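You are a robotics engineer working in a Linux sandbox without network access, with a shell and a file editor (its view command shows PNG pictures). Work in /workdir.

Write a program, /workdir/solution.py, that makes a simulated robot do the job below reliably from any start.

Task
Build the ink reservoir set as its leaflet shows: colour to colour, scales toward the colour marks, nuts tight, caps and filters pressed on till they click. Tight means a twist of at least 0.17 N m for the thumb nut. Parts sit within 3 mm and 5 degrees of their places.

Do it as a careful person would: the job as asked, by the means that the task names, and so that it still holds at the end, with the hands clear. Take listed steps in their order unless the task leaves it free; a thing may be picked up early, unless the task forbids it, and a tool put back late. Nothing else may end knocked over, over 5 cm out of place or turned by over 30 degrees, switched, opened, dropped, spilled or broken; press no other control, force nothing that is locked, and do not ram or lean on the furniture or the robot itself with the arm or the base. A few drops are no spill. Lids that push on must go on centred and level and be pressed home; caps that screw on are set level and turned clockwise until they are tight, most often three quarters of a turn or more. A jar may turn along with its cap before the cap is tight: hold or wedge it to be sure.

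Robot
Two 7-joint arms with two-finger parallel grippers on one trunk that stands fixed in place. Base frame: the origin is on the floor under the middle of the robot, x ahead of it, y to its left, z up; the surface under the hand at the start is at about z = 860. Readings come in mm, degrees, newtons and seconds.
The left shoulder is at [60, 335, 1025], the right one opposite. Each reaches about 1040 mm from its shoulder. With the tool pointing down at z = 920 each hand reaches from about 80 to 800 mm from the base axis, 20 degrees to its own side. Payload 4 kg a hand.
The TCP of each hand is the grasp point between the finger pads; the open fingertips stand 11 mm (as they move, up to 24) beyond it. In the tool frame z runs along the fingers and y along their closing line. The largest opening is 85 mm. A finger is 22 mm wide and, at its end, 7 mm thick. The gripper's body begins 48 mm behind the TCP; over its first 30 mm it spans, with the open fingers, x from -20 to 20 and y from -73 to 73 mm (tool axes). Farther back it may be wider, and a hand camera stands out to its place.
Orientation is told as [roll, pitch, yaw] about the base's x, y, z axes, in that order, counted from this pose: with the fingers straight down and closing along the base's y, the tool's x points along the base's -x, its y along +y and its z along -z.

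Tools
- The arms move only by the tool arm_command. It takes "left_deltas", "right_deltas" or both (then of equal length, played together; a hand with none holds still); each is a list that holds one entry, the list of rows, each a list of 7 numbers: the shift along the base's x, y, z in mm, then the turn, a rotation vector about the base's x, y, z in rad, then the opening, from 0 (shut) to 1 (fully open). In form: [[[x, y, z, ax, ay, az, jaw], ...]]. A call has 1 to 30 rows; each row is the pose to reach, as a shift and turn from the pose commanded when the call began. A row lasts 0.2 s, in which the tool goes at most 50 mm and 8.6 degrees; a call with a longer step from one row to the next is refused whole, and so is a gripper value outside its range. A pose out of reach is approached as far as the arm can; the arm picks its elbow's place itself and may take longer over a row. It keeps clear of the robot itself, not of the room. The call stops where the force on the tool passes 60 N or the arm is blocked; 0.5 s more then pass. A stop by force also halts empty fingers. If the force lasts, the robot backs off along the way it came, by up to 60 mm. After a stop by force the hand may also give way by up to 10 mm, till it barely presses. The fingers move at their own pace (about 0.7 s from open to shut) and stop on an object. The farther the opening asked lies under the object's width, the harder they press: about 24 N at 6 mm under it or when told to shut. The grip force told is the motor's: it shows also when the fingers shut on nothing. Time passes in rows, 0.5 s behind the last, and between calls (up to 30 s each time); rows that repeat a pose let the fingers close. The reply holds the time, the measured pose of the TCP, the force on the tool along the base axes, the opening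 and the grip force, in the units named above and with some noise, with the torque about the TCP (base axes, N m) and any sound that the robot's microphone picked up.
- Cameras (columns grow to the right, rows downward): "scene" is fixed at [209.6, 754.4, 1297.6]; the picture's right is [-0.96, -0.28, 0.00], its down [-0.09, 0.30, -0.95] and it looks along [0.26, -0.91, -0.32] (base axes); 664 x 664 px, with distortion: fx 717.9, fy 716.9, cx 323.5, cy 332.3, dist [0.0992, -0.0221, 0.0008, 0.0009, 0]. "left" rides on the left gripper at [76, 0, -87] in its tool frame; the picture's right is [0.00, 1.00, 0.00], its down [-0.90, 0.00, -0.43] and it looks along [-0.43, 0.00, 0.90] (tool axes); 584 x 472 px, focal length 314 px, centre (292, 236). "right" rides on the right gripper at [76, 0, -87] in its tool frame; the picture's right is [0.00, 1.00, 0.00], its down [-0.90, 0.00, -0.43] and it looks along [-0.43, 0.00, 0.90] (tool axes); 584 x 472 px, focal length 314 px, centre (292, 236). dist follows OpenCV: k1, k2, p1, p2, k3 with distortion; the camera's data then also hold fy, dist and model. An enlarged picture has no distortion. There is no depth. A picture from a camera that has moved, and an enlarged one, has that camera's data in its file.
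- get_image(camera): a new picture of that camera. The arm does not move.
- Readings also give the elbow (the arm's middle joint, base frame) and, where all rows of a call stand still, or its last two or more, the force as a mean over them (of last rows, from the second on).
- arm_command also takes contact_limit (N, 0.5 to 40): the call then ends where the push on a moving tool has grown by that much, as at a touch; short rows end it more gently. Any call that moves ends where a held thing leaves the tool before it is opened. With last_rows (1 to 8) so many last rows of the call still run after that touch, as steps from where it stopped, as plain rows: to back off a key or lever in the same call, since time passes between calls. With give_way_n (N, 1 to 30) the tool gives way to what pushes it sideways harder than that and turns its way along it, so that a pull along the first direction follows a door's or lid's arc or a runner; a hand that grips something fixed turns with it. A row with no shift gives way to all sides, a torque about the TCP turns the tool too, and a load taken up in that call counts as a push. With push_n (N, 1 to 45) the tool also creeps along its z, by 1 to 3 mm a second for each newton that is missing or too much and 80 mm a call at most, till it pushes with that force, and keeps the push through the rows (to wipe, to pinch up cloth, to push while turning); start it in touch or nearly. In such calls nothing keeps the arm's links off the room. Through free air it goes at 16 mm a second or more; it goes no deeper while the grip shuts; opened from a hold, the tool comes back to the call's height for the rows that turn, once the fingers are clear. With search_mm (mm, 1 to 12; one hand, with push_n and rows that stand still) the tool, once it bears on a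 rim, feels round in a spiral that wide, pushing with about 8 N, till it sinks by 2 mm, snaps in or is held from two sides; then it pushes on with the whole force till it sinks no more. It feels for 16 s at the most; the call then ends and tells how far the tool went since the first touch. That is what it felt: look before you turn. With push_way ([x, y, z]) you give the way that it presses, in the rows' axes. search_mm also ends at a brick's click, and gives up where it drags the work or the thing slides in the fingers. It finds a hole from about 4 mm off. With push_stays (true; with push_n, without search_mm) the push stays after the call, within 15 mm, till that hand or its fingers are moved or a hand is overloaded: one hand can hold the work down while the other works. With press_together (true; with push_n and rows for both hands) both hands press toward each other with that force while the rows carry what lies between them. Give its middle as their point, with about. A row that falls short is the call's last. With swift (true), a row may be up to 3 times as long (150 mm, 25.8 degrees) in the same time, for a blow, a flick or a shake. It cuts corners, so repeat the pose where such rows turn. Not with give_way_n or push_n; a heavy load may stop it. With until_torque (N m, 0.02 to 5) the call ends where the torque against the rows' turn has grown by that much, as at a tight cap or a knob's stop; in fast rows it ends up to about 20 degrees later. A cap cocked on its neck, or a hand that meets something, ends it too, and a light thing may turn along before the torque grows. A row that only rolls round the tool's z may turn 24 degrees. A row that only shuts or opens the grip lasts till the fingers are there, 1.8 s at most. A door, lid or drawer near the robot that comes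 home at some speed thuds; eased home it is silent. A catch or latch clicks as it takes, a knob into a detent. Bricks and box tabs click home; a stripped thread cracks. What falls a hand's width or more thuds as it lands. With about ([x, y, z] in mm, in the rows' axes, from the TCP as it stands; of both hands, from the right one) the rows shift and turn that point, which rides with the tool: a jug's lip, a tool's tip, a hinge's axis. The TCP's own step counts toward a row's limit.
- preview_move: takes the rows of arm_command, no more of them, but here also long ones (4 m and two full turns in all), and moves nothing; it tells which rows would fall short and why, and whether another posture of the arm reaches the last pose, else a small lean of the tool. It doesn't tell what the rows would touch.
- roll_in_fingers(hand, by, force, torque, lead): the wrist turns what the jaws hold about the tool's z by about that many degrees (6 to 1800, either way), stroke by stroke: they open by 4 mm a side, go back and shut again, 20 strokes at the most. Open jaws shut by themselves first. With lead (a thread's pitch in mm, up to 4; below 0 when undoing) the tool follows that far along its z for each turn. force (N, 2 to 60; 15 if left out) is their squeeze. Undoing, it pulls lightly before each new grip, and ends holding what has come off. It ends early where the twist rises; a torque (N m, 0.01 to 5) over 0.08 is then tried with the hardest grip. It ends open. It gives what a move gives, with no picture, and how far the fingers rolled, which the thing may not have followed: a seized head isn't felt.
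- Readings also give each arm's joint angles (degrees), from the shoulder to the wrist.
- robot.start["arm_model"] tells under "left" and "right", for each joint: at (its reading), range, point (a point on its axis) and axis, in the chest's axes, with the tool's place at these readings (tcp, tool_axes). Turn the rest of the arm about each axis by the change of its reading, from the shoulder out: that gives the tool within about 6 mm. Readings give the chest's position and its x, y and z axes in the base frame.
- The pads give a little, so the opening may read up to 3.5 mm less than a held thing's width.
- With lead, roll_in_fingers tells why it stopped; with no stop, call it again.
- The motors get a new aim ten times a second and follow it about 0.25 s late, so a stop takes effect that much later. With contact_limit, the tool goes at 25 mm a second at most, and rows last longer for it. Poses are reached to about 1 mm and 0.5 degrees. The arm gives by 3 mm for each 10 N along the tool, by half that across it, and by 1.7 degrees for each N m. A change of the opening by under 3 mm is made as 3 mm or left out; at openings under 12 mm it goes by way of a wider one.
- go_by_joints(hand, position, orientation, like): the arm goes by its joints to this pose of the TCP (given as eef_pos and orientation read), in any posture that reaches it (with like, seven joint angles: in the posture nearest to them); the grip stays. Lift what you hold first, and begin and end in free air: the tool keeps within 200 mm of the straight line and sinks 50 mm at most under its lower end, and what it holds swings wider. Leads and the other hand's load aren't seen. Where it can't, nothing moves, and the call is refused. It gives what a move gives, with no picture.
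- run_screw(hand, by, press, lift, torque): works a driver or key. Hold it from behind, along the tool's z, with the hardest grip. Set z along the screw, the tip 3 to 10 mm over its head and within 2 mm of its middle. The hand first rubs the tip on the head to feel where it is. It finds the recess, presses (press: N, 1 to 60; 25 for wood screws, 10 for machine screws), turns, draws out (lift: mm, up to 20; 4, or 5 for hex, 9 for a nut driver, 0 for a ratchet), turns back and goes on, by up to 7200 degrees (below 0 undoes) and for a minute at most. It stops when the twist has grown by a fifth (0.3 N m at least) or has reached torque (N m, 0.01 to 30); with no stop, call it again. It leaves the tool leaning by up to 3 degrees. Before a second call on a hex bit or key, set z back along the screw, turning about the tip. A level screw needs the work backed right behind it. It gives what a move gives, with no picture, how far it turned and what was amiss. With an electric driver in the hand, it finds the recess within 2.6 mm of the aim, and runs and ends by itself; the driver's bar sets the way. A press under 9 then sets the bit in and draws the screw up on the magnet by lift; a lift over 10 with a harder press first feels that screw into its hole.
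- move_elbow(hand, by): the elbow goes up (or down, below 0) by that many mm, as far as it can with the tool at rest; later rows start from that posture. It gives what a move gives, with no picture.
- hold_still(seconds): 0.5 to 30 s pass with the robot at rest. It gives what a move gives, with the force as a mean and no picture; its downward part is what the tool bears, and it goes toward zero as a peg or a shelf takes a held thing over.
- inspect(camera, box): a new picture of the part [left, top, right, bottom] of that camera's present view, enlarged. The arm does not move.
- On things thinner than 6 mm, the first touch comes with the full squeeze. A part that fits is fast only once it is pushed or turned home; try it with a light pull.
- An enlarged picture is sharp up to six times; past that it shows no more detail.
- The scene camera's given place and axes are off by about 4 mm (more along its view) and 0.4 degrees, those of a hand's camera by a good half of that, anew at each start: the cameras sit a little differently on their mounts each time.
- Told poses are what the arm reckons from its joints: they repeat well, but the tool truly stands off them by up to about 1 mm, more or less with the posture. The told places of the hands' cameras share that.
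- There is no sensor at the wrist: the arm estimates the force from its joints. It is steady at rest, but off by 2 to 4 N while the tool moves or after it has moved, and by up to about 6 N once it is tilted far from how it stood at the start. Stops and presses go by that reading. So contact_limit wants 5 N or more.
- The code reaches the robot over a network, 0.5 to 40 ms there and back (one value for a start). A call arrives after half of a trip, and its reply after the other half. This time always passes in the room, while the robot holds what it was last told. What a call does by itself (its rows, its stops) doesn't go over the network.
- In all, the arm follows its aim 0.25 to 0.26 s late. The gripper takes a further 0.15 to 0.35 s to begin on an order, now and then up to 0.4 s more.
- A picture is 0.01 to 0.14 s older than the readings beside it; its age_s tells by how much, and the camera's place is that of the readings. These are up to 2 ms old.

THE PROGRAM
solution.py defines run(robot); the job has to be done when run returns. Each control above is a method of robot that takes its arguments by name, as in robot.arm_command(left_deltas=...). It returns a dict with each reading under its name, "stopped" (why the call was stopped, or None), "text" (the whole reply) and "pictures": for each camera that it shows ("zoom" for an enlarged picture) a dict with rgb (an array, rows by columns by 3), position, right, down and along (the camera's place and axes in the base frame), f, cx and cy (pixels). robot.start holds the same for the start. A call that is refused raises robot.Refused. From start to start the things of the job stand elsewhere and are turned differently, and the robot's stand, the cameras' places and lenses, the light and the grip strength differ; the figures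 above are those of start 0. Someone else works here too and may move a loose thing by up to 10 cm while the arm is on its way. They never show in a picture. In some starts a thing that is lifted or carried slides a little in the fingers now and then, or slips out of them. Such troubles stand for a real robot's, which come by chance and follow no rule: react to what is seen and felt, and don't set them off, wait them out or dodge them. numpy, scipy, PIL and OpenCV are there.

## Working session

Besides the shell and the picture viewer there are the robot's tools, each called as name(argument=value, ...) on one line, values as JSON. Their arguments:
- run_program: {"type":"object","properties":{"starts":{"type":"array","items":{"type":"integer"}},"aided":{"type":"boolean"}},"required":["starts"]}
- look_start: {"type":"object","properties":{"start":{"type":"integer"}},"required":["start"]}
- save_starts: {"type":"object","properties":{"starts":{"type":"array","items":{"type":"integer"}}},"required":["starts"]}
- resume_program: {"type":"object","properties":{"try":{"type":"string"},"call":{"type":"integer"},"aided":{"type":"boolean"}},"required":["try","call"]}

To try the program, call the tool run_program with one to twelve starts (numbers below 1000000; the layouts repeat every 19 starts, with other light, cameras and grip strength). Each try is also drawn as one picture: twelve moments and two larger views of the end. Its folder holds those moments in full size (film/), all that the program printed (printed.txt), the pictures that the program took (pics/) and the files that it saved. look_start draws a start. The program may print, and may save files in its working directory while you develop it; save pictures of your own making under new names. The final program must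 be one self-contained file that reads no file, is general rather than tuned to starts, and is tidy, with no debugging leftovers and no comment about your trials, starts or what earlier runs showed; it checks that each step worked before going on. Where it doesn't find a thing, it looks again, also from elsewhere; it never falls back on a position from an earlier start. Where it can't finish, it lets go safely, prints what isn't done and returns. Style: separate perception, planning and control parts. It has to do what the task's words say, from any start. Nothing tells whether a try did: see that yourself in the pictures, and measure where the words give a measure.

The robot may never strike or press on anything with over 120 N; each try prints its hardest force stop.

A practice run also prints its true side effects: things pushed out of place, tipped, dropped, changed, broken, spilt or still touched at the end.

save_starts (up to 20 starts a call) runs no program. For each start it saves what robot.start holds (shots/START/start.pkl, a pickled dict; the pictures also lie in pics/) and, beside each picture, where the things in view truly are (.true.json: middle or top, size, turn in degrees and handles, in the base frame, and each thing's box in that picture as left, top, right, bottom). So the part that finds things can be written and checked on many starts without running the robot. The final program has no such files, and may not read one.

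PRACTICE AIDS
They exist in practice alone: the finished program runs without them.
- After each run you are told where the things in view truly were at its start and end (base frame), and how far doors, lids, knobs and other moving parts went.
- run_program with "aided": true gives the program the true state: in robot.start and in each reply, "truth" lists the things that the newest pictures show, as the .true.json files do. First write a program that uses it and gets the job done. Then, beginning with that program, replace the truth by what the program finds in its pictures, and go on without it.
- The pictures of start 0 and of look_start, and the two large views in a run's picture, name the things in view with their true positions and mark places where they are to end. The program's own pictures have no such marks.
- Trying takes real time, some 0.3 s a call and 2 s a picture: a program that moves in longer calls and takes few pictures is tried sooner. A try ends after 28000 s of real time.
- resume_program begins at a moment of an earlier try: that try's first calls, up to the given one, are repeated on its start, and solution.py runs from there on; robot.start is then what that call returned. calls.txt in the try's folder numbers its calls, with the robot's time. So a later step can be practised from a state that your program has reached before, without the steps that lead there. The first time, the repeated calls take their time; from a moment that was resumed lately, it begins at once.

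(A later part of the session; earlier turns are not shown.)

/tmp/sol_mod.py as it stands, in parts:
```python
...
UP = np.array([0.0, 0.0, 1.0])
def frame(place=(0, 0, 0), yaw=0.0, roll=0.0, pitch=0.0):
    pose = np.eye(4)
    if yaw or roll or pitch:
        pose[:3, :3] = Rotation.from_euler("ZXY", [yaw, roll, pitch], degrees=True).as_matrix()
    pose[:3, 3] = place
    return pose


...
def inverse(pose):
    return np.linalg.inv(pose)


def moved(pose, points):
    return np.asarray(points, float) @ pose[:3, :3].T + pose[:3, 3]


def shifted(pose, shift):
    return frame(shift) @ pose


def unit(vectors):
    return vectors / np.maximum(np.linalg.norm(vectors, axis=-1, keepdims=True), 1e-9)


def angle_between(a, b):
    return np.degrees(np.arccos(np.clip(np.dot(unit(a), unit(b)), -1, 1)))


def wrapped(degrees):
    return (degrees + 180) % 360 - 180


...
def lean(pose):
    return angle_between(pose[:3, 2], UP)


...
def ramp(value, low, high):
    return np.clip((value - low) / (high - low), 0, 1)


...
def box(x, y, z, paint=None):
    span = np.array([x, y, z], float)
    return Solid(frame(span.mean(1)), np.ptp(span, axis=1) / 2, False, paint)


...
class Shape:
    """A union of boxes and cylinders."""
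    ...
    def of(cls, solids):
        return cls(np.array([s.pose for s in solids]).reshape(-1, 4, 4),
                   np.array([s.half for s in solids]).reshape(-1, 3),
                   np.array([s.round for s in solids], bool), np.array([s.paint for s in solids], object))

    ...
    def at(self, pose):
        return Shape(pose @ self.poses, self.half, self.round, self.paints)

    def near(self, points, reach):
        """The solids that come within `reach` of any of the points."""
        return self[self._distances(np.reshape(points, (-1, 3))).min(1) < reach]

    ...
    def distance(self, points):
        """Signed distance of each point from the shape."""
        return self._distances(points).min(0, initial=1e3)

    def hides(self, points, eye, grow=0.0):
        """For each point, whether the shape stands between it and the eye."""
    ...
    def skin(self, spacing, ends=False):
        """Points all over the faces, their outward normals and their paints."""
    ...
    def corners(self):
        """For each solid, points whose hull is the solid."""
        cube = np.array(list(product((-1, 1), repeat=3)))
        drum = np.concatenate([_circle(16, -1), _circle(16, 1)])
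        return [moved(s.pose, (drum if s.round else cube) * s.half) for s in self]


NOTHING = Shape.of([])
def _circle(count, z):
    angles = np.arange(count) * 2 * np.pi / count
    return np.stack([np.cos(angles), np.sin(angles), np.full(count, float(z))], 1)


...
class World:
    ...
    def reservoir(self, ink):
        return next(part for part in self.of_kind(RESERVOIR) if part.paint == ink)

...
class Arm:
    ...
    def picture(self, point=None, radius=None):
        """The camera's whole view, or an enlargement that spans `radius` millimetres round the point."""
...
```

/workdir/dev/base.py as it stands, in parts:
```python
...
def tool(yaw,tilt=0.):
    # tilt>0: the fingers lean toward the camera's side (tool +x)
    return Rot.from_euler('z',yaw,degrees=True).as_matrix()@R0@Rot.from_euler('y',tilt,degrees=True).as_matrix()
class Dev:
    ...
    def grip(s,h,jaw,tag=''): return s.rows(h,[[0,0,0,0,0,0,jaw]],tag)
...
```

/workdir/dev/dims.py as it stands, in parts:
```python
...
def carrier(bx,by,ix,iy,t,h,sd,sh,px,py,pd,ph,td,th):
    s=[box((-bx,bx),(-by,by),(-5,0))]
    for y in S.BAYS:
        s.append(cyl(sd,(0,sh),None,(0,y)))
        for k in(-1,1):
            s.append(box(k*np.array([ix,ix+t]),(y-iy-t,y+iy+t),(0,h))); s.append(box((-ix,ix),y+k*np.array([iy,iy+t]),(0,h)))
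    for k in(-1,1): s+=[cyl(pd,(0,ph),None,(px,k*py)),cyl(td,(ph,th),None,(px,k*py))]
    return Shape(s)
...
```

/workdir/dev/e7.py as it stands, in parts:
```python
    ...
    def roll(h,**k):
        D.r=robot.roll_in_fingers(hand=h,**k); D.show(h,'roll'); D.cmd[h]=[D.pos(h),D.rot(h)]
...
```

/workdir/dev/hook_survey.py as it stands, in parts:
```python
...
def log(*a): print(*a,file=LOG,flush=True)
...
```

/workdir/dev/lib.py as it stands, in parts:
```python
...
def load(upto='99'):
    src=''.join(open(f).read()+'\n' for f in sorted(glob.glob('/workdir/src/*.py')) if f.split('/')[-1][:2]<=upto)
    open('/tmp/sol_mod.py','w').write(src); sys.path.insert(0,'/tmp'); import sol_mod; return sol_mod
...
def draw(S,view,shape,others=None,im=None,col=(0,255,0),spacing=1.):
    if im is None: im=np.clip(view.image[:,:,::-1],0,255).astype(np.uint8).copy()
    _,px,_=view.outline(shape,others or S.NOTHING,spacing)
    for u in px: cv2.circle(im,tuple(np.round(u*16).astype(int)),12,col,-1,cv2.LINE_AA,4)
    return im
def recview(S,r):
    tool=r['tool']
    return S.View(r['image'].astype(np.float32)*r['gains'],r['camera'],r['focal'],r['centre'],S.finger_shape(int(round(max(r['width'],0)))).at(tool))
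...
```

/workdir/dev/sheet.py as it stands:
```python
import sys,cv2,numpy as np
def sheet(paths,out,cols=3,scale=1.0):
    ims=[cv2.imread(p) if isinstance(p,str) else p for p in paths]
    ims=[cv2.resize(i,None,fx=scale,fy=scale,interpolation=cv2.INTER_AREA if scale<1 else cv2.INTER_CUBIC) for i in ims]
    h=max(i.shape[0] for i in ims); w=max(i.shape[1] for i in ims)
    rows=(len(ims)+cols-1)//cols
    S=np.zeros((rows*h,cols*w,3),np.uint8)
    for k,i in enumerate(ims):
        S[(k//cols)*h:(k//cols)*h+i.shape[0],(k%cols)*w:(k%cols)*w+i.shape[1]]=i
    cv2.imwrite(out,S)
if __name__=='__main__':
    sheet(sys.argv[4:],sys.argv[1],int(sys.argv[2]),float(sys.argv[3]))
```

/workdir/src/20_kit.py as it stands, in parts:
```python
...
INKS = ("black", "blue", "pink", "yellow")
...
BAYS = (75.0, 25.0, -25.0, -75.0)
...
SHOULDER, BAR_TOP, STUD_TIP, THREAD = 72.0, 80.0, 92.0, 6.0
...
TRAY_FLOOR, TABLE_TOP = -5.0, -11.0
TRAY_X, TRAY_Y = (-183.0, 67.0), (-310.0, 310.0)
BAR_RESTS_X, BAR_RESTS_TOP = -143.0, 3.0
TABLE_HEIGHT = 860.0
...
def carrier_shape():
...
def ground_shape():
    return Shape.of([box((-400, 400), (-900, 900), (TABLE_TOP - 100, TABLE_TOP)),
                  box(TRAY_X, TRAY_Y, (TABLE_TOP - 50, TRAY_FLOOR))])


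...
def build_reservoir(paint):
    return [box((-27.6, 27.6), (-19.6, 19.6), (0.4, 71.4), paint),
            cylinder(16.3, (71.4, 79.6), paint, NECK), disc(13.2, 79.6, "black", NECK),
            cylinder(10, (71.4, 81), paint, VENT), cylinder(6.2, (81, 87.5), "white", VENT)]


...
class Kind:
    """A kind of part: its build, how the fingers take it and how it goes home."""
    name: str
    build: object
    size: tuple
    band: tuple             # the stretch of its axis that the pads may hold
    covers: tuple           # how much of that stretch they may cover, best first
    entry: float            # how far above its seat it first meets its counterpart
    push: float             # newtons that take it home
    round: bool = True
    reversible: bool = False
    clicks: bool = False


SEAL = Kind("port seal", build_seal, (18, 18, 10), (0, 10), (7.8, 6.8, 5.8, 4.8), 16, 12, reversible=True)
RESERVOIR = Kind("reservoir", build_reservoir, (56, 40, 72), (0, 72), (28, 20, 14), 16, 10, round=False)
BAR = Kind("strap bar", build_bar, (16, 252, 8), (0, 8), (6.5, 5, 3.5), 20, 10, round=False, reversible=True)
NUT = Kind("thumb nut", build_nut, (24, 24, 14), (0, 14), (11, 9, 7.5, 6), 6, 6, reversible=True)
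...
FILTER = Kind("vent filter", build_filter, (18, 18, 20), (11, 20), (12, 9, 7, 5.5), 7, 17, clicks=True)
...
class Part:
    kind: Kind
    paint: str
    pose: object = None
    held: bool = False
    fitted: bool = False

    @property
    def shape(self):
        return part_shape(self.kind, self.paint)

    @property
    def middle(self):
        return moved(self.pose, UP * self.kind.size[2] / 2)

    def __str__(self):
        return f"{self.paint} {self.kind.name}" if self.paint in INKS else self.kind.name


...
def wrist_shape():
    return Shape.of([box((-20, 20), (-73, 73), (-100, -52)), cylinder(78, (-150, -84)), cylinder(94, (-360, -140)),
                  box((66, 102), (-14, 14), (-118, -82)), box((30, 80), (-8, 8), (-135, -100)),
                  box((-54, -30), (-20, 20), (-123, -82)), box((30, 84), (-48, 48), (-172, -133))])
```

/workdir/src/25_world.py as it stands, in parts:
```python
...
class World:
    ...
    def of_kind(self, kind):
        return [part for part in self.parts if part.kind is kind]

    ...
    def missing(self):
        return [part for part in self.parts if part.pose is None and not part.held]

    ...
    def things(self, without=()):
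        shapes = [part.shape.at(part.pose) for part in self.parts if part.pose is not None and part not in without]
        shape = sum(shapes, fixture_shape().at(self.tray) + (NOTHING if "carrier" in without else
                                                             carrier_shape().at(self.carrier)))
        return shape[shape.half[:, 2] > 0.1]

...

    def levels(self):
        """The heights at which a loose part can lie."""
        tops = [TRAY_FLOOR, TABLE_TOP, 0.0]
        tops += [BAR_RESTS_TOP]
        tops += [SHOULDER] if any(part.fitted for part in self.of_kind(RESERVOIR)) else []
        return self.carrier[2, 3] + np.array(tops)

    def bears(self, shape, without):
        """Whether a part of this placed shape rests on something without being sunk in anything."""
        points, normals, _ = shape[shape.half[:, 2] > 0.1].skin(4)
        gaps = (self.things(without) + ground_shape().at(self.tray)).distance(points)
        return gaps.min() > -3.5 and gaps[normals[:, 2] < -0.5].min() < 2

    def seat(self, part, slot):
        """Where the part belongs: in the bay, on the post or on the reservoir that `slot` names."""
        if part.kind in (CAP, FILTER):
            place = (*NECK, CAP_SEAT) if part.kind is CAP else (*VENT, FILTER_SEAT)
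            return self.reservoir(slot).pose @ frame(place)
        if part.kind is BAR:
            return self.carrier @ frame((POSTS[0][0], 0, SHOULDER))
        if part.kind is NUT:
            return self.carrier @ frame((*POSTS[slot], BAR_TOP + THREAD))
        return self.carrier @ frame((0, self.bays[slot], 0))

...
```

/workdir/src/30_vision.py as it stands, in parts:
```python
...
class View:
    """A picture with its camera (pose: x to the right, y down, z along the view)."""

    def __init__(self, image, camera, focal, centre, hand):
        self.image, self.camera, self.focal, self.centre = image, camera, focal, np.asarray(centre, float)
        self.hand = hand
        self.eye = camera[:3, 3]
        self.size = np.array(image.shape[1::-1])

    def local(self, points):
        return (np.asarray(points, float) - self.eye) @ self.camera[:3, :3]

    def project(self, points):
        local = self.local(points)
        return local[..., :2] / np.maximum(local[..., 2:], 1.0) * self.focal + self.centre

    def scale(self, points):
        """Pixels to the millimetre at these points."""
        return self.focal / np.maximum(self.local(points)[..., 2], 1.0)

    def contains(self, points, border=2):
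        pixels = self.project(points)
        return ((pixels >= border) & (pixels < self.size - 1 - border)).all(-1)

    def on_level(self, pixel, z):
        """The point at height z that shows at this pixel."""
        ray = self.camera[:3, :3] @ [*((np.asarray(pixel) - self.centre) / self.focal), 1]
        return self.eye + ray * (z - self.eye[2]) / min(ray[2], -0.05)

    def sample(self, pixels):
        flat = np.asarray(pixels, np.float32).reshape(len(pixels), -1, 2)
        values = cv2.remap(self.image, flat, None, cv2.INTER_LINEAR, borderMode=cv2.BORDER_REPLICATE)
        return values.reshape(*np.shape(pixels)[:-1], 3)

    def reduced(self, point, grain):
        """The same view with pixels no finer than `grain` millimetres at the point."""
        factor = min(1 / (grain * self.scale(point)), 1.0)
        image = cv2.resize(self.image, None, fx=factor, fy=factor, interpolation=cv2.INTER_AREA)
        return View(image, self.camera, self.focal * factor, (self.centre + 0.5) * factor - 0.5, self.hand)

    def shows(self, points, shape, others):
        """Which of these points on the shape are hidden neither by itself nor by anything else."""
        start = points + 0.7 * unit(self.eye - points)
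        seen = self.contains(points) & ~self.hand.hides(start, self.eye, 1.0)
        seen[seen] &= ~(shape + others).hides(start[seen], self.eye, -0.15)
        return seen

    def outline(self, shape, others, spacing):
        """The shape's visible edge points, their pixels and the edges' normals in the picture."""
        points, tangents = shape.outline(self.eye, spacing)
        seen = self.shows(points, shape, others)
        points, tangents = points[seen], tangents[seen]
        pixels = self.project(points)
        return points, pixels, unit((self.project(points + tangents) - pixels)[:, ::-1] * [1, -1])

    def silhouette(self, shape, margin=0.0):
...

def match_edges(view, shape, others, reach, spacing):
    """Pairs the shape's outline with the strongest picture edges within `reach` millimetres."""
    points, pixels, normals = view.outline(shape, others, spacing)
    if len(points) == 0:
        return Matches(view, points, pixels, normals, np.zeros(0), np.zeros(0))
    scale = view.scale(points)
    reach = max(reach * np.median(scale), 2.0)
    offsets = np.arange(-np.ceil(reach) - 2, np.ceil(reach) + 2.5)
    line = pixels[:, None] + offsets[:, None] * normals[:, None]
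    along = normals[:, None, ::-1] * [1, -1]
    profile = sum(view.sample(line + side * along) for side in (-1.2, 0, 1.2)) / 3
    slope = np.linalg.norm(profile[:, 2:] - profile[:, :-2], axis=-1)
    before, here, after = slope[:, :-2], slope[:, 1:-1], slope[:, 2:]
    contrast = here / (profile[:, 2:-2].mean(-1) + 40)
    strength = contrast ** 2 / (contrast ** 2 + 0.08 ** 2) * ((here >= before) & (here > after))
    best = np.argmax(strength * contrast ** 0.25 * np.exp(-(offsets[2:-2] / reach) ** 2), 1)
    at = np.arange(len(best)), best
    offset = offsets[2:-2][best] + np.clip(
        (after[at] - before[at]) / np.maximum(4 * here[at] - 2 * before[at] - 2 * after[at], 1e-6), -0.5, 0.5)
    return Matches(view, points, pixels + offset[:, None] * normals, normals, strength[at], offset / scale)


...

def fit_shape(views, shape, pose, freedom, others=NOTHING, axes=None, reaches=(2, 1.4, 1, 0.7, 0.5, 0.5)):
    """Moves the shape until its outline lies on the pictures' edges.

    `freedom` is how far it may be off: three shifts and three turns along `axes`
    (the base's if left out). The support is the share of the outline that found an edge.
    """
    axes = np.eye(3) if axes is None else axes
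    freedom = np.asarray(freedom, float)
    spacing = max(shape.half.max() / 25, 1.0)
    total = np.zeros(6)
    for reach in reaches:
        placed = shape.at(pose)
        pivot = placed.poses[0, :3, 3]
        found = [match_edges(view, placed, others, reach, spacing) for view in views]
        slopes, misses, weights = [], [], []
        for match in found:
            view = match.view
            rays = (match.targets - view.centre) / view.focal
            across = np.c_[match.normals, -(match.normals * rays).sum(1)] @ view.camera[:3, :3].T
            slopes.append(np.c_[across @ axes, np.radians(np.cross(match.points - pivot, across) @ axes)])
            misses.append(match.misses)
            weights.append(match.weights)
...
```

View /tmp/a.png

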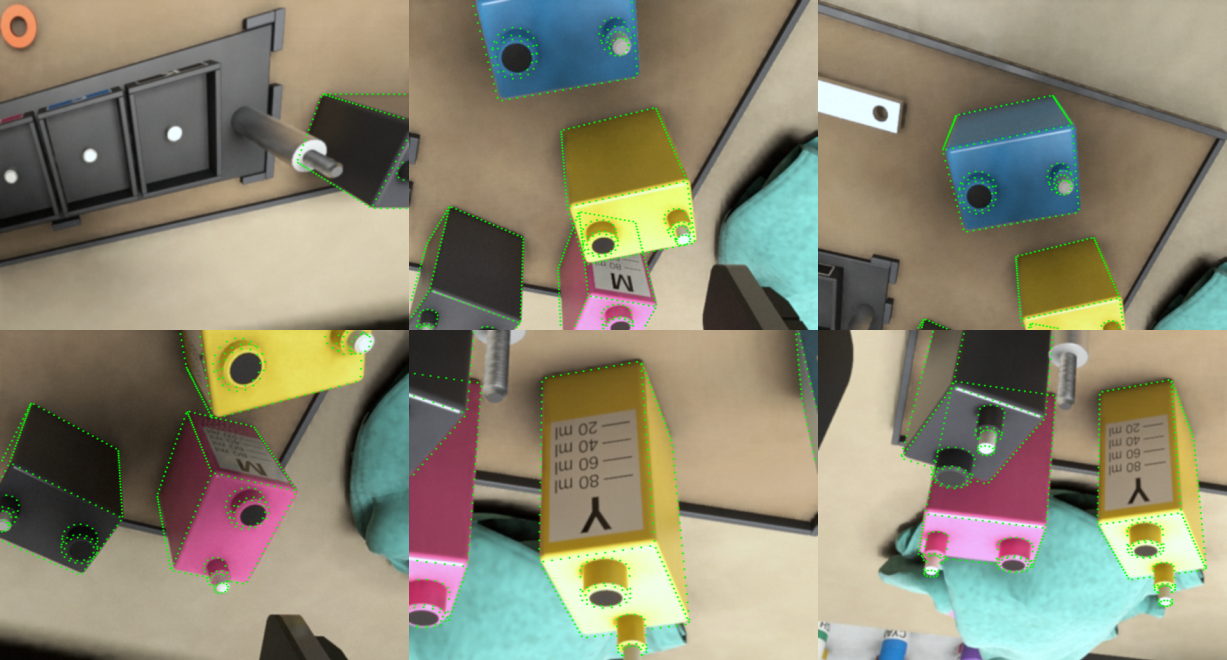

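```bash
cd /workdir; python3 - <<'EOF'
s=open('src/30_vision.py').read()
s=s.replace('''    """A picture with its camera (pose: x to the right, y down, z along the view)."""

    def __init__(self, image, camera, focal, centre, hand):
        self.image, self.camera, self.focal, self.centre = image, camera, focal, np.asarray(centre, float)
        self.hand = hand
''','''    """A picture with its camera (x to the right, y down, z along the view) and what may hide things in it."""

    def __init__(self, image, camera, focal, centre, hand=NOTHING, others=NOTHING):
        self.image, self.camera, self.focal, self.centre = image, camera, focal, np.asarray(centre, float)
        self.hand, self.others = hand, others
''')
s=s.replace('''    def local(self, points):
        return (np''','''    def among(self, others):
        return View(self.image, self.camera, self.focal, self.centre, self.hand, others)

    def local(self, points):
        return (np''')
s=s.replace('''        return View(image, self.camera, self.focal * factor, (self.centre + 0.5) * factor - 0.5, self.hand)

    def shows(self, points, shape, others):''','''        centre = (self.centre + 0.5) * factor - 0.5
        return View(image, self.camera, self.focal * factor, centre, self.hand, self.others)

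    def shows(self, points, shape=NOTHING):''')
s=s.replace("(shape + others).hides","(shape + self.others).hides")
s=s.replace("def outline(self, shape, others, spacing):","def outline(self, shape, spacing):").replace("self.shows(points, shape, others)","self.shows(points, shape)")
s=s.replace("def match_edges(view, shape, others, reach, spacing):","def match_edges(view, shape, reach, spacing):").replace("view.outline(shape, others, spacing)","view.outline(shape, spacing)")
s=s.replace("def fit_shape(views, shape, pose, freedom, others=NOTHING, axes=None,","def fit_shape(views, shape, pose, freedom, axes=None,").replace("match_edges(view, placed, others, reach, spacing)","match_edges(view, placed, reach, spacing)")
open('src/30_vision.py','w').write(s)

s=open('src/20_kit.py').read()
s=s.replace('''    return [box((-27.6, 27.6), (-19.6, 19.6), (0.4, 71.4), paint),
''','''    return [box((-27.6, 27.6), (-19.6, 19.6), (0.4, 71.4), paint), box((-27.9, -27.6), (-13.7, 13.7), (20, 67)),
''')
s=s.replace('''    pose: object = None
    held: bool = False
    fitted: bool = False
''','''    pose: object = None     # None while it is held or not found
    grip: object = None     # how it is held
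    slot: object = None     # where it has been fitted
    fast: bool = False      # pressed or screwed home
    looks: tuple = ()       # the latest pictures of it where it lies now
''')
s=s.replace('''    def __str__(self):''','''    @property
    def fitted(self):
        return self.slot is not None

    def forget(self):
        self.pose, self.grip, self.slot, self.fast, self.looks = None, None, None, False, ()

    def __str__(self):''')
s=s.replace('''    return Shape.of([box((-400, 400), (-900, 900), (TABLE_TOP - 100, TABLE_TOP)),
                  box(''','''    return Shape.of([box((-400, 400), (-900, 900), (TABLE_TOP - 100, TABLE_TOP)),
                     box(''')
s=s.replace('''
                  box((66, 102)''','''
                     box((66, 102)''').replace('''
                  box((-54, -30)''','''
                     box((-54, -30)''')
open('src/20_kit.py','w').write(s)

s=open('src/25_world.py').read()
s=s.replace("part.pose is None and not part.held","part.pose is None and not part.grip")
a=s.index("    def levels(self):"); b=s.index("    def seat(self")
s=s[:a]+'''    def levels(self):
        """The heights at which a loose part can lie."""
        tops = [TRAY_FLOOR, TABLE_TOP, 0.0, BAR_RESTS_TOP]
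        if any(part.fitted for part in self.of_kind(RESERVOIR)):
            tops += [SHOULDER, BAR_TOP]
        return self.carrier[2, 3] + np.array(tops)

    def bears(self, part, pose):
        """Whether the part could rest so: borne all round its middle, and not sunk in anything."""
        shape = part.shape.at(pose)
        points, normals, _ = shape[shape.half[:, 2] > 0.1].skin(4)
        gaps = (self.things(without=[part]) + ground_shape().at(self.tray)).distance(points)
        borne = points[(normals[:, 2] < -0.5) & (gaps < 2)] - shape.poses[0, :3, 3]
        return gaps.min() > -3 and len(borne) > 0 and (borne @ _circle(8, 0).T).max(0).min() > -1

'''+s[b:]
open('src/25_world.py','w').write(s)
EOF
cat > src/35_finding.py <<'EOF'
# ======================================================================================
# Perception: finding the carrier and the parts
# ======================================================================================

SURE, LIKELY = 0.55, 0.36


def paint_maps(image):
    """For each paint, how well each pixel's colour suits it (0 to 1)."""
    hue, saturation, value = cv2.split(cv2.cvtColor(image / 255, cv2.COLOR_RGB2HSV))
    usual = np.median(value[::4, ::4])

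    def tinted(centre, width, least):
        return (ramp(np.abs(wrapped(hue - centre)), width + 8, width) * ramp(saturation, least - 0.16, least)
                * ramp(value, 0.06, 0.14))

    grey = ramp(saturation, 0.26, 0.14)
    return {"orange": tinted(12, 9, 0.54), "pink": tinted(335, 15, 0.36), "blue": tinted(205, 16, 0.36),
            "yellow": tinted(55, 9, 0.5), "brass": tinted(42, 8, 0.6),
            "black": np.maximum(grey * ramp(value, 0.65, 0.45), ramp(value, 0.22, 0.12)),
            "white": grey * ramp(value / min(usual, 0.7), 0.8, 1.1)}


Sighting = namedtuple("Sighting", "score rank pose")
UNSEEN = Sighting(0.0, 0.0, None)


def best_of(*sightings):
    return max(sightings, key=lambda sighting: sighting.rank, default=UNSEEN)


class Look:
    """A view with a coarse copy of it, over which a shape's outline and paints can be slid."""

    DIRECTIONS = 8

    def __init__(self, view, point, grain):
        self.view, self.coarse, self.grain = view, view.reduced(point, grain), grain
        image = self.coarse.image
        light = 4 * image.mean(-1, keepdims=True) + 160
        dx, dy = cv2.Sobel(image, -1, 1, 0) / light, cv2.Sobel(image, -1, 0, 1) / light
        angles = np.arange(self.DIRECTIONS) * np.pi / self.DIRECTIONS
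        slopes = np.array([np.linalg.norm(dx * np.cos(a) + dy * np.sin(a), axis=-1) for a in angles])
        slopes = np.maximum(slopes - 0.7 * np.roll(slopes, self.DIRECTIONS // 2, 0), 0)
        self.paints = paint_maps(image)
        self.layers = np.array([*(slopes ** 2 / (slopes ** 2 + 0.12 ** 2)), *self.paints.values()], np.float32)
        self.padded = {}

    def _slide(self, layers, pixels, span):
        if span not in self.padded:
            padded = np.pad(self.layers, ((0, 0), (span, span), (span, span)))
            self.padded[span] = sliding_window_view(padded, (2 * span + 1,) * 2, (1, 2))
        columns, rows = np.round(pixels).astype(int).T
        return self.padded[span][layers, rows, columns].mean(0)

    def agreement(self, shape, span=0):
        """How well the picture's colours suit the shape's paints, for each shift; None if it is hidden."""
        view = self.coarse
        points, normals, paints = shape.skin(max(shape.half.max() / 9, 2.0))
        facing = (normals * unit(view.eye - points)).sum(1) > 0.25
        points, paints = (points + 0.03 * normals)[facing], paints[facing]
        seen = ~shape.hides(points, view.eye) & view.shows(points)
        total, weight = 0.0, 0.0
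        for index, paint in enumerate(self.paints):
            chosen = seen & (paints == paint)
            if chosen.any():
                share = np.sqrt(chosen.sum())
                total += share * self._slide(self.DIRECTIONS + index, view.project(points[chosen]), span)
                weight += share
        return total / weight if seen.sum() > 0.15 * len(seen) and weight else None

    def scan(self, shape, pose, reach):
        """The best score within `reach` millimetres of the pose, and the pose moved there."""
        view, placed = self.coarse, shape.at(pose)
        anchor = placed.poses[0, :3, 3]
        span = int(reach / self.grain)
        points, pixels, normals = view.outline(placed, max(shape.half.max() / 14, 1.5))
        paint = self.agreement(placed, span)
        if len(points) < 15 or paint is None:
            return UNSEEN._replace(pose=pose)
        directions = np.round(np.arctan2(normals[:, 1], normals[:, 0]) / np.pi * self.DIRECTIONS).astype(int)
        scores = self._slide(directions % self.DIRECTIONS, pixels, span) * (0.3 + 0.7 * paint)
        row, column = np.unravel_index(np.argmax(scores), scores.shape)
        found = view.on_level(view.project(anchor) + [column - span, row - span], anchor[2])
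        return Sighting(scores[row, column], scores[row, column], shifted(pose, found - anchor))

    def fit(self, shape, pose, freedom, **options):
        """Fits the shape and scores it by edges and colours; the rank also counts how much outline it explains."""
        fit = fit_shape([self.view], shape, pose, freedom, **options)
        paint, count = self.agreement(shape.at(fit.pose)), len(fit.matches[0].points)
        if paint is None or count < 25:
            return UNSEEN._replace(pose=pose)
        score = fit.support * (0.35 + 0.65 * min(paint.item() / 0.8, 1))
        return Sighting(score, score * count ** 0.3, fit.pose)


def blob_peaks(mask, least):
    """The middles of the mask's blobs with their inner radii (pixels), largest first."""
    mask = binary_fill_holes(cv2.morphologyEx(mask.astype(np.uint8), cv2.MORPH_CLOSE, np.ones((3, 3), np.uint8)))
    depth = cv2.distanceTransform(mask.astype(np.uint8), cv2.DIST_L2, 5)
    while True:
        _, radius, _, pixel = cv2.minMaxLoc(depth)
        if radius < least:
            return
        yield np.array(pixel, float), radius
        cv2.circle(depth, pixel, int(1.5 * radius + 9), 0, -1)


def find_carrier(view):
    """The carrier's pose in a picture of the bench, as a sighting."""
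    floor = TABLE_HEIGHT - TABLE_TOP
    look = Look(view, view.on_level(view.centre, floor), 1.3)
    dark = (look.paints["black"] > 0.4) & ~look.coarse.silhouette(view.hand, 3)
    seeds = [look.coarse.on_level(pixel, floor) for pixel, _ in blob_peaks(dark, 9)]
    seeds = [seed for seed in seeds if 350 < seed[0] < 800 and abs(seed[1]) < 350][:10]
    shape, best = carrier_shape(), UNSEEN
    scans = [look.scan(shape, frame(seed, yaw), 70) for seed in seeds for yaw in (0, -5, 5, -10, 10)]
    for rough in sorted(scans, key=lambda scan: -scan.rank)[:3]:
        closer = best_of(*(look.scan(shape, rough.pose @ frame((0, y, 0), yaw), 12)
                           for y in (0, -50, 50) for yaw in (0, -2, 2)))
        best = best_of(best, look.fit(shape, closer.pose, (3, 3, 3, 0, 0, 2), reaches=(3, 2, 2, 1.5)))
    return best


def refit_carrier(view, pose):
    """The carrier's fit in a view whose camera may be a few millimetres off."""
    look = Look(view, pose[:3, 3], 0.7)
    rough = best_of(*(look.scan(carrier_shape(), shifted(pose, UP * z), 9) for z in (0, -4, 4)))
    return fit_shape([view], carrier_shape(), rough.pose, (3, 3, 3, 0.4, 0.4, 1))


def grey_gains(fits):
    """The colour gains that make the carrier's plastic grey."""
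    points, normals, paints = carrier_shape().skin(6)
    points = points[(normals[:, 2] > 0.9) & (paints == "black")]
    colours = []
    for fit in fits:
        view, placed = fit.matches[0].view, moved(fit.pose, points)
        colours.append(view.sample(view.project(placed[view.shows(placed, carrier_shape().at(fit.pose))])))
    colours = np.concatenate(colours)
    tint = np.median(colours / colours.mean(1, keepdims=True), 0)
    return (tint[1] / tint).astype(np.float32)


def read_marks(view, carrier):
    """How well each bay's colour mark suits each ink."""
    paints, votes = paint_maps(view.image), np.zeros((len(BAYS), len(INKS)))
    for bay, y in enumerate(BAYS):
        points = moved(carrier, [(-31.6, y + run, z) for run in (-13, -11, -9, 9, 11, 13) for z in (6, 8, 10)])
        points = points[view.shows(points, carrier_shape().at(carrier))]
        if len(points) and -unit(view.eye - points[0]) @ carrier[:3, 0] > 0.25:
            columns, rows = np.round(view.project(points)).astype(int).T
            votes[bay] = [paints[ink][rows, columns].sum() / 18 for ink in INKS]
    return votes


def look_at(view, part, point, world):
    """A look for this part about the point, among the known things that may hide it."""
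    others = world.things(without=[part]).near([point, (point + view.eye) / 2], 110 + max(part.kind.size) / 2)
    return Look(view.among(others), point, 0.6 if part.kind.round else 1.2)


def resting_turns(kind, usual):
    """The usual ways a part lies, or the other ones."""
    if kind is BAR:
        return [frame(yaw=yaw) for yaw in (range(-8, 12, 4) if usual else range(-88, 92, 4))]
    if not kind.round:
        falls = [frame()] if usual else [frame(pitch=90) @ frame(yaw=spin) for spin in (0, 90, 180, 270)]
        return [frame(yaw=yaw) @ fall for yaw in range(0, 360, 12) for fall in falls]
    if usual:
        return [frame()] if kind.reversible else [frame(), frame(pitch=180)]
    return ([frame(yaw=yaw, pitch=20) for yaw in range(0, 360, 60)]
            + [frame(yaw=yaw, pitch=76 if kind is FILTER else 90) for yaw in range(0, 360, 20)])


def laid(part, turn, view, pixel, level):
    """The part turned so, resting on this level, with its middle showing at the pixel."""
    middle = moved(turn, UP * part.kind.size[2] / 2)
    foot = np.concatenate(part.shape.at(turn).corners())[:, 2].min()
    return shifted(turn, view.on_level(pixel, level + middle[2] - foot) - middle)


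def lies_square(part, pose):
    """Whether the part lies on one of its flat faces."""
    return np.abs(pose[2, 2 if part.kind.round else slice(3)]).max() > 0.9998


def refine(looks, part, pose, square):
    """Fits the part to all the looks at once; the first one has the last word on its place."""
    spin = 6 * (not part.kind.round or not lies_square(part, pose))
    freedom = (3, 3, 0, 0, 0, spin) if square else (3, 3, 2.5, 8, 8, spin)
    pose = fit_shape([look.view for look in looks], part.shape, pose, freedom).pose
    each = [look.fit(part.shape, pose, (1, 1, 0, 0, 0, 0), reaches=(1.2, 0.7, 0.5)) for look in looks]
    spread = max(np.linalg.norm(seen.pose[:3, 3] - each[0].pose[:3, 3]) for seen in each)
    score, rank = np.mean([seen[:2] for seen in each], 0) * np.exp(-(spread / 3.5) ** 2)
    return Sighting(score, rank * (1 if square else 0.9), each[0].pose)


def locate(looks, part, pixel, reach, world, usual):
    """The best sighting of the part about this pixel of the first look."""
    look, turns, scans = looks[0], resting_turns(part.kind, usual), []
    for level in world.levels():
        poses = [laid(part, turn, look.view, pixel, level) for turn in turns]
        offsets = [(0, 0, 0)] + list(_circle(6, 0) * reach * 0.6)
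        if level < world.carrier[2, 3] - 1 or any(world.bears(part, shifted(poses[0], by)) for by in offsets):
            scans += [look.scan(part.shape, pose, reach) for pose in poses]
    scans = sorted((scan for scan in scans if scan.score > 0.1), key=lambda scan: -scan.rank)[:12]
    best, tried = UNSEEN, 0
    for scan in scans:
        square = lies_square(part, scan.pose) and world.bears(part, scan.pose)
        best, tried = best_of(best, refine(looks, part, scan.pose, square)), tried + 1
        if tried >= 4 and (square or best.score > SURE):
            break
    return best


def settled(looks, part, sighting):
    """The sighting, or a leaning one if that suits the looks clearly better; reversible parts come upright."""
    if sighting.score > 0.2 and lies_square(part, sighting.pose):
        sighting = best_of(sighting, refine(looks, part, sighting.pose, False))
    if sighting.score and part.kind.reversible and lean(sighting.pose) > 90:
        return sighting._replace(pose=sighting.pose @ frame(UP * part.kind.size[2], pitch=180))
    return sighting


def track(looks, part, world):
    """The part's sighting at or near the place where it is thought to be."""
    look = looks[0]
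    rough = look.scan(part.shape, part.pose, 4)
    best = refine(looks, part, rough.pose, lies_square(part, part.pose))
    for usual in (True, False):
        if best.score < 0.75 if usual else best.score < SURE:
            best = best_of(best, locate(looks, part, look.view.project(part.middle), 12, world, usual))
    return settled(looks, part, best)


def looks_absent(look, part, world):
    """Whether the part's colours are not where it should show in a whole picture."""
    if not look.view.contains(part.middle, 25):
        return False
    look.coarse = look.coarse.among(world.things(without=[part]))
    paint = look.agreement(part.shape.at(part.pose), 2)
    return paint is not None and paint.max() < 0.25


def unexplained(look, world, paint, large, margin):
    """Points over blobs of this paint, on the tray or within `margin` of it, that no known thing accounts for."""
    view, floor = look.coarse, world.carrier[2, 3]
    mask = look.paints[paint] > 0.45
    if paint == "brass":
        mask |= look.paints["yellow"] > 0.45
    mask &= ~(view.silhouette(world.things(), 1.5) | view.silhouette(view.hand, 2))
    least, most = (11, 60) if large else (4.5, 15) if paint in ("black", "white") else (1.6, 20)
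    for pixel, radius in blob_peaks(mask, 1.9):
        point = view.on_level(pixel, floor + (35 if large else 4))
        x, y, _ = moved(inverse(world.tray), point)
        if (TRAY_X[0] - margin - 30 < x < TRAY_X[1] + min(margin + 20, 110) and abs(y) < TRAY_Y[1] + margin
                and least < radius / view.scale(point) < most):
            yield point


def fit_held(view, part, tool):
    """The pose of the held part in the tool's frame, as a sighting."""
    shape, held, axes = part.shape, part.grip.held, tool[:3, :3]
    look = Look(view, moved(tool, held[:3, 3]), 0.5 if part.kind.round else 1.0)
    best = look.fit(shape, tool @ held, (2, 0.6, 1.5, 0.5, 5, 0.5), axes=axes)
    if best.score < SURE:
        middle = moved(held, UP * part.kind.band[1])
        slips = [tool @ frame(middle + UP * z, pitch=pitch) @ frame(-middle) @ held
                 for z in (0, -4, 4, 8) for pitch in (0, -10, 10, -20, 20, -32, 32)]
        for scan in sorted((look.scan(shape, slip, 9) for slip in slips), key=lambda scan: -scan.rank)[:4]:
            found = look.fit(shape, scan.pose, (2, 0.6, 3, 0.5, 8, 0.5), axes=axes)
            best = best_of(best, found._replace(rank=0.85 * found.rank))
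    return best._replace(pose=inverse(tool) @ best.pose)
EOF
cat > dev/t_loc.py <<'EOF'
import sys,time; sys.path.insert(0,'dev')
from lib import *
S=load('35')
D=pickle.load(open(sys.argv[1]+'/log.pkl','rb')); L=D['recs']
W=S.World(D['carrier']); T=D['truth']
for i,r in enumerate(L):
    if len(r['args'])<2 or i<12: continue
    p=r['args'][0]; v=recview(S,r); large=r['args'][1]>45
    for t in T:
        if ('reservoir' in t['name'])!=large or 'bar' in t['name']: continue
        if np.linalg.norm(v.project(t['centre'])-v.project(p))/v.scale(p)<(35 if large else 14):
            part=[q for q in W.parts if str(q)==t['name']][0]; t0=time.time()
            look=S.look_at(v,part,p,W)
            s=S.settled([look],part,S.locate([look],part,v.project(p),30 if large else 13,W,True))
            if s.score:
                c=np.concatenate(part.shape.at(s.pose).corners()); m=(c.min(0)+c.max(0))/2
                print(i,t['name'],round(s.score,2),(m-t['centre']).round(1),round(S.lean(s.pose)),t['tilt'],round(time.time()-t0,1))
            else: print(i,t['name'],'none')
EOF
sed -i 's/_,px,_=view.outline(shape,others or S.NOTHING,spacing)/_,px,_=view.among(others or S.NOTHING).outline(shape,spacing)/' dev/lib.py; python3 dev/t_loc.py runs/017_start0
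```

```text
15 port seal 0.95 [-0.3 -0.4  0. ] 0 0 0.1
16 port seal 0.86 [0.2 0.2 0. ] 0 0 0.1
18 yellow filler cap 0.88 [-0.5 -0.3 -0. ] 0 0 0.1
19 thumb nut 0.75 [-9.4  1.   8.2] 1 0 0.1
20 thumb nut 0.77 [-10.1   2.3   8.2] 1 0 0.1
22 blue filler cap 0.91 [-0.2 -0.2 -0. ] 0 0 0.2
25 pink filler cap 0.83 [-0.2 -0.5 -0. ] 0 0 0.1
30 black filler cap 0.83 [ 0.3 -0.8 -0.6] 2 0 0.2
54 yellow reservoir 0.37 [ 2.1  3.6 -3.3] 2 0 0.9
55 yellow reservoir 0.18 [ 9.3 32.9 -0.4] 0 0 0.6
56 blue reservoir 0.48 [ 0.1  1.3 -1.7] 1 0 0.9
57 yellow reservoir 0.33 [-0.1  0.2 -0.4] 0 0 0.9
58 yellow reservoir 0.31 [ 5.4 51.  -0.4] 0 0 0.8
61 port seal 0.79 [-1.7 -0.5 -3. ] 0 20 0.1
62 port seal 0.81 [-0.6 -0.6  0. ] 0 0 0.1
73 black reservoir 0.76 [ 0.1  0.9 -0.4] 0 0 1.3
75 yellow reservoir 0.59 [-0.3  1.  -0.4] 0 0 1.2
76 blue reservoir 0.61 [-0.7  0.9 -0.4] 0 0 0.9
78 pink reservoir 0.51 [ 0.2  1.7 -1.7] 1 0 1.3
81 thumb nut 0.23 [-0.8 -0.4  4.2] 6 0 0.1
82 thumb nut 0.64 [-1.4 -0.8  0.1] 0 0 0.1
85 yellow reservoir 0.31 [ 0.3 -1.6 -0.4] 0 0 1.2
86 pink reservoir 0.38 [ 0.2 -1.5 -0.4] 0 0 1.6
88 yellow reservoir 0.56 [-0.2  1.1 -0.4] 0 0 0.8
```

```bash
cd /workdir; cat > /tmp/t.py <<'EOF'
import sys,time; sys.path.insert(0,'dev')
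from lib import *
S=load('35')
D=pickle.load(open('runs/017_start0/log.pkl','rb')); L=D['recs']
W=S.World(D['carrier']); T={t['name']:t for t in D['truth']}
for ink in S.INKS:
    t=T[ink+' reservoir']; W.reservoir(ink).pose=S.frame((*t['centre'][:2],866),t['yaw']+90)
ims=[]
for i,ink in ((75,'yellow'),(76,'blue'),(78,'pink'),(85,'yellow'),(86,'pink'),(88,'yellow')):
    v=recview(S,L[i]); part=W.reservoir(ink); look=S.look_at(v,part,part.middle,W)
    f=S.fit_shape([look.view],part.shape,part.pose,(3,3,0,0,0,6)); m=f.matches[0]
    print(i,round(f.support,2),look.agreement(part.shape.at(f.pose)).round(2),m.weights.mean().round(2),np.percentile(np.abs(m.misses),[50,75,90]).round(2),v.scale(part.middle).round(1))
    im=np.clip(v.image[:,:,::-1],0,255).astype(np.uint8).copy()
    for px,w,e in zip(v.project(m.points),m.weights,m.misses):
        g=w*np.exp(-(e/.55)**2); cv2.circle(im,tuple(np.round(px*16).astype(int)),20,(0,255,0) if g>.5 else (0,0,255) if w>.5 else (255,0,0),-1,cv2.LINE_AA,4)
    ims.append(im)
sheet(ims,'/tmp/a.png',3,.8)
EOF
python3 /tmp/t.py
```

```text
75 0.6 [[0.76]] 0.81 [0.27 0.45 0.64] 2.7
76 0.59 [[0.87]] 0.78 [0.25 0.39 0.66] 2.7
78 0.47 [[0.76]] 0.67 [0.32 0.51 0.7 ] 2.7
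85 0.52 [[0.3]] 0.65 [0.19 0.38 0.57] 3.9
86 0.69 [[0.54]] 0.84 [0.11 0.38 0.7 ] 2.8
88 0.58 [[0.77]] 0.74 [0.2  0.43 0.63] 2.8
```

View /tmp/a.png

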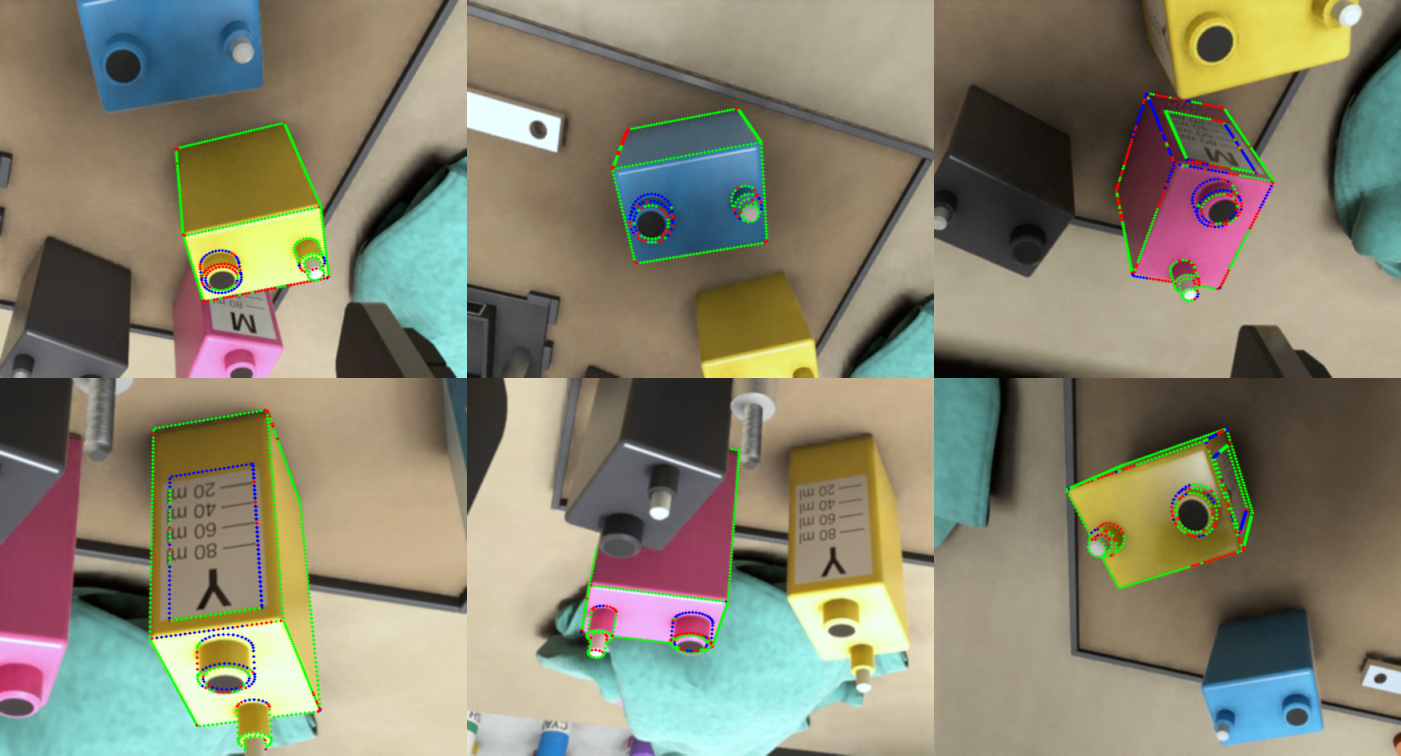

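```bash
cd /workdir; python3 - <<'EOF'
s=open('src/20_kit.py').read()
s=s.replace("box((-27.9, -27.6), (-13.7, 13.7), (20, 67))","box((-27.9, -27.6), (-15.7, 15.7), (19.5, 68))")
s=s.replace('''    clicks: bool = False

''','''    clicks: bool = False
    crisp: float = 1.0      # the share of its edges that show well

''')
s=s.replace("(28, 20, 14), 16, 10, round=False)","(28, 20, 14), 16, 10, False, crisp=0.78)")
s=s.replace("20, 10, round=False, reversible=True)","20, 10, False, reversible=True)")
open('src/20_kit.py','w').write(s)
s=open('src/35_finding.py').read()
s=s.replace('"yellow": tinted(55, 9, 0.5)','"yellow": tinted(53, 11, 0.52)')
s=s.replace('''    mask = look.paints[paint] > 0.45
    if paint == "brass":
        mask |= look.paints["yellow"] > 0.45
    mask &= ~(''','''    mask = np.max([look.paints[paint] for paint in paints], 0) > 0.45
    mask &= ~(''').replace("def unexplained(look, world, paint, large, margin):","def unexplained(look, world, paints, large, margin):").replace('if paint in ("black", "white") else','if paints[0] in ("black", "white") else').replace("blobs of this paint","blobs of these paints")
a=s.index("def refine("); b=s.index("def track(")
s=s[:a]+'''def refine(looks, part, pose, square, world):
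    """Fits the part to all the looks at once; the first one has the last word on its place."""
    spin = 6 * (not part.kind.round or not lies_square(part, pose))
    freedom = (3, 3, 0, 0, 0, spin) if square else (3, 3, 2.5, 8, 8, spin)
    pose = fit_shape([look.view for look in looks], part.shape, pose, freedom).pose
    each = [look.fit(part.shape, pose, (1, 1, 0, 0, 0, 0), reaches=(1.2, 0.7, 0.5)) for look in looks]
    spread = max(np.linalg.norm(seen.pose[:3, 3] - each[0].pose[:3, 3]) for seen in each)
    score, rank = np.mean([seen[:2] for seen in each], 0) * np.exp(-(spread / 3.5) ** 2) / part.kind.crisp
    if not world.bears(part, pose):
        score, rank = 0.85 * score, 0.8 * rank
    return Sighting(score, rank * (1 if square else 0.9), each[0].pose)


def locate(looks, part, pixel, reach, world, usual):
    """The best sighting of the part about this pixel of the first look."""
    look, turns, scans = looks[0], resting_turns(part.kind, usual), []
    for level in world.levels():
        poses = [laid(part, turn, look.view, pixel, level) for turn in turns]
        if level < world.carrier[2, 3] - 1 or any(world.bears(part, shifted(poses[0], by)) for by in _circle(6, 0) * 7):
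            scans += [look.scan(part.shape, pose, reach) for pose in poses]
    scans = sorted((scan for scan in scans if scan.score > 0.1), key=lambda scan: -scan.rank)[:12]
    flat = [lies_square(part, scan.pose) and world.bears(part, scan.pose) for scan in scans]
    chosen = [(scan, True) for scan, square in zip(scans, flat) if square][:3]
    chosen += [(scan, False) for scan, square in zip(scans, flat) if not square][:2 if usual else 4]
    return best_of(*(refine(looks, part, scan.pose, square, world) for scan, square in chosen))


def settled(looks, part, sighting, world):
    """The sighting, or a leaning one if that suits the looks clearly better; reversible parts come upright."""
    if sighting.score > 0.2 and lies_square(part, sighting.pose):
        leaning = refine(looks, part, sighting.pose, False, world)
        if angle_between(leaning.pose[:3, 2], sighting.pose[:3, 2]) > 3:
            sighting = best_of(sighting, leaning)
    if sighting.score and part.kind.reversible and lean(sighting.pose) > 90:
        return sighting._replace(pose=sighting.pose @ frame(UP * part.kind.size[2], pitch=180))
    return sighting


'''+s[b:]
a=s.index("def track("); b=s.index("def looks_absent(")
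s=s[:a]+'''def track(looks, part, world):
    """The part's sighting at or near the place where it is thought to be."""
    rough = looks[0].scan(part.shape, part.pose, 4)
    best = refine(looks, part, rough.pose, lies_square(part, part.pose), world)
    for usual, enough in ((True, 0.8), (False, 0.7 if part.kind.round else SURE)):
        if best.score < enough:
            best = best_of(best, locate(looks, part, looks[0].view.project(part.middle), 12, world, usual))
    return settled(looks, part, best, world)


'''+s[b:]
open('src/35_finding.py','w').write(s)
EOF
sed -i 's/30 if large else 13,W,True))/30 if large else 13,W,True),W)/' dev/t_loc.py; python3 dev/t_loc.py runs/017_start0 | grep -v "filler\|seal"
```

```text
19 thumb nut 0.6 [-0.2 -0.7  0.1] 0 0 0.1
20 thumb nut 0.61 [-0.8 -0.9  0.1] 0 0 0.1
54 yellow reservoir 0.57 [ 2.2  3.6 -3.1] 1 0 0.9
55 yellow reservoir 0.25 [ 5.4 51.1 -0.4] 0 0 0.8
56 blue reservoir 0.58 [-0.4  0.8 -0.4] 0 0 0.9
57 yellow reservoir 0.58 [ 2.1  3.4 -2.9] 1 0 0.9
58 yellow reservoir 0.39 [ 5.4 51.  -0.4] 0 0 0.8
73 black reservoir 0.98 [ 0.1  0.9 -0.4] 0 0 0.8
75 yellow reservoir 0.76 [-0.3  1.  -0.4] 0 0 0.9
76 blue reservoir 0.78 [-0.7  0.9 -0.4] 0 0 0.8
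78 pink reservoir 0.64 [-0.2  1.5 -1.4] 1 0 0.9
81 thumb nut 0.2 [-0.6 -0.4  0.1] 0 0 0.1
82 thumb nut 0.64 [-1.4 -0.8  0.1] 0 0 0.1
85 yellow reservoir 0.49 [ 0.2 -1.3 -0.4] 0 0 0.9
86 pink reservoir 0.48 [ 0.2 -1.5 -0.4] 0 0 0.8
88 yellow reservoir 0.77 [-0.2  1.  -0.4] 0 0 0.6
```

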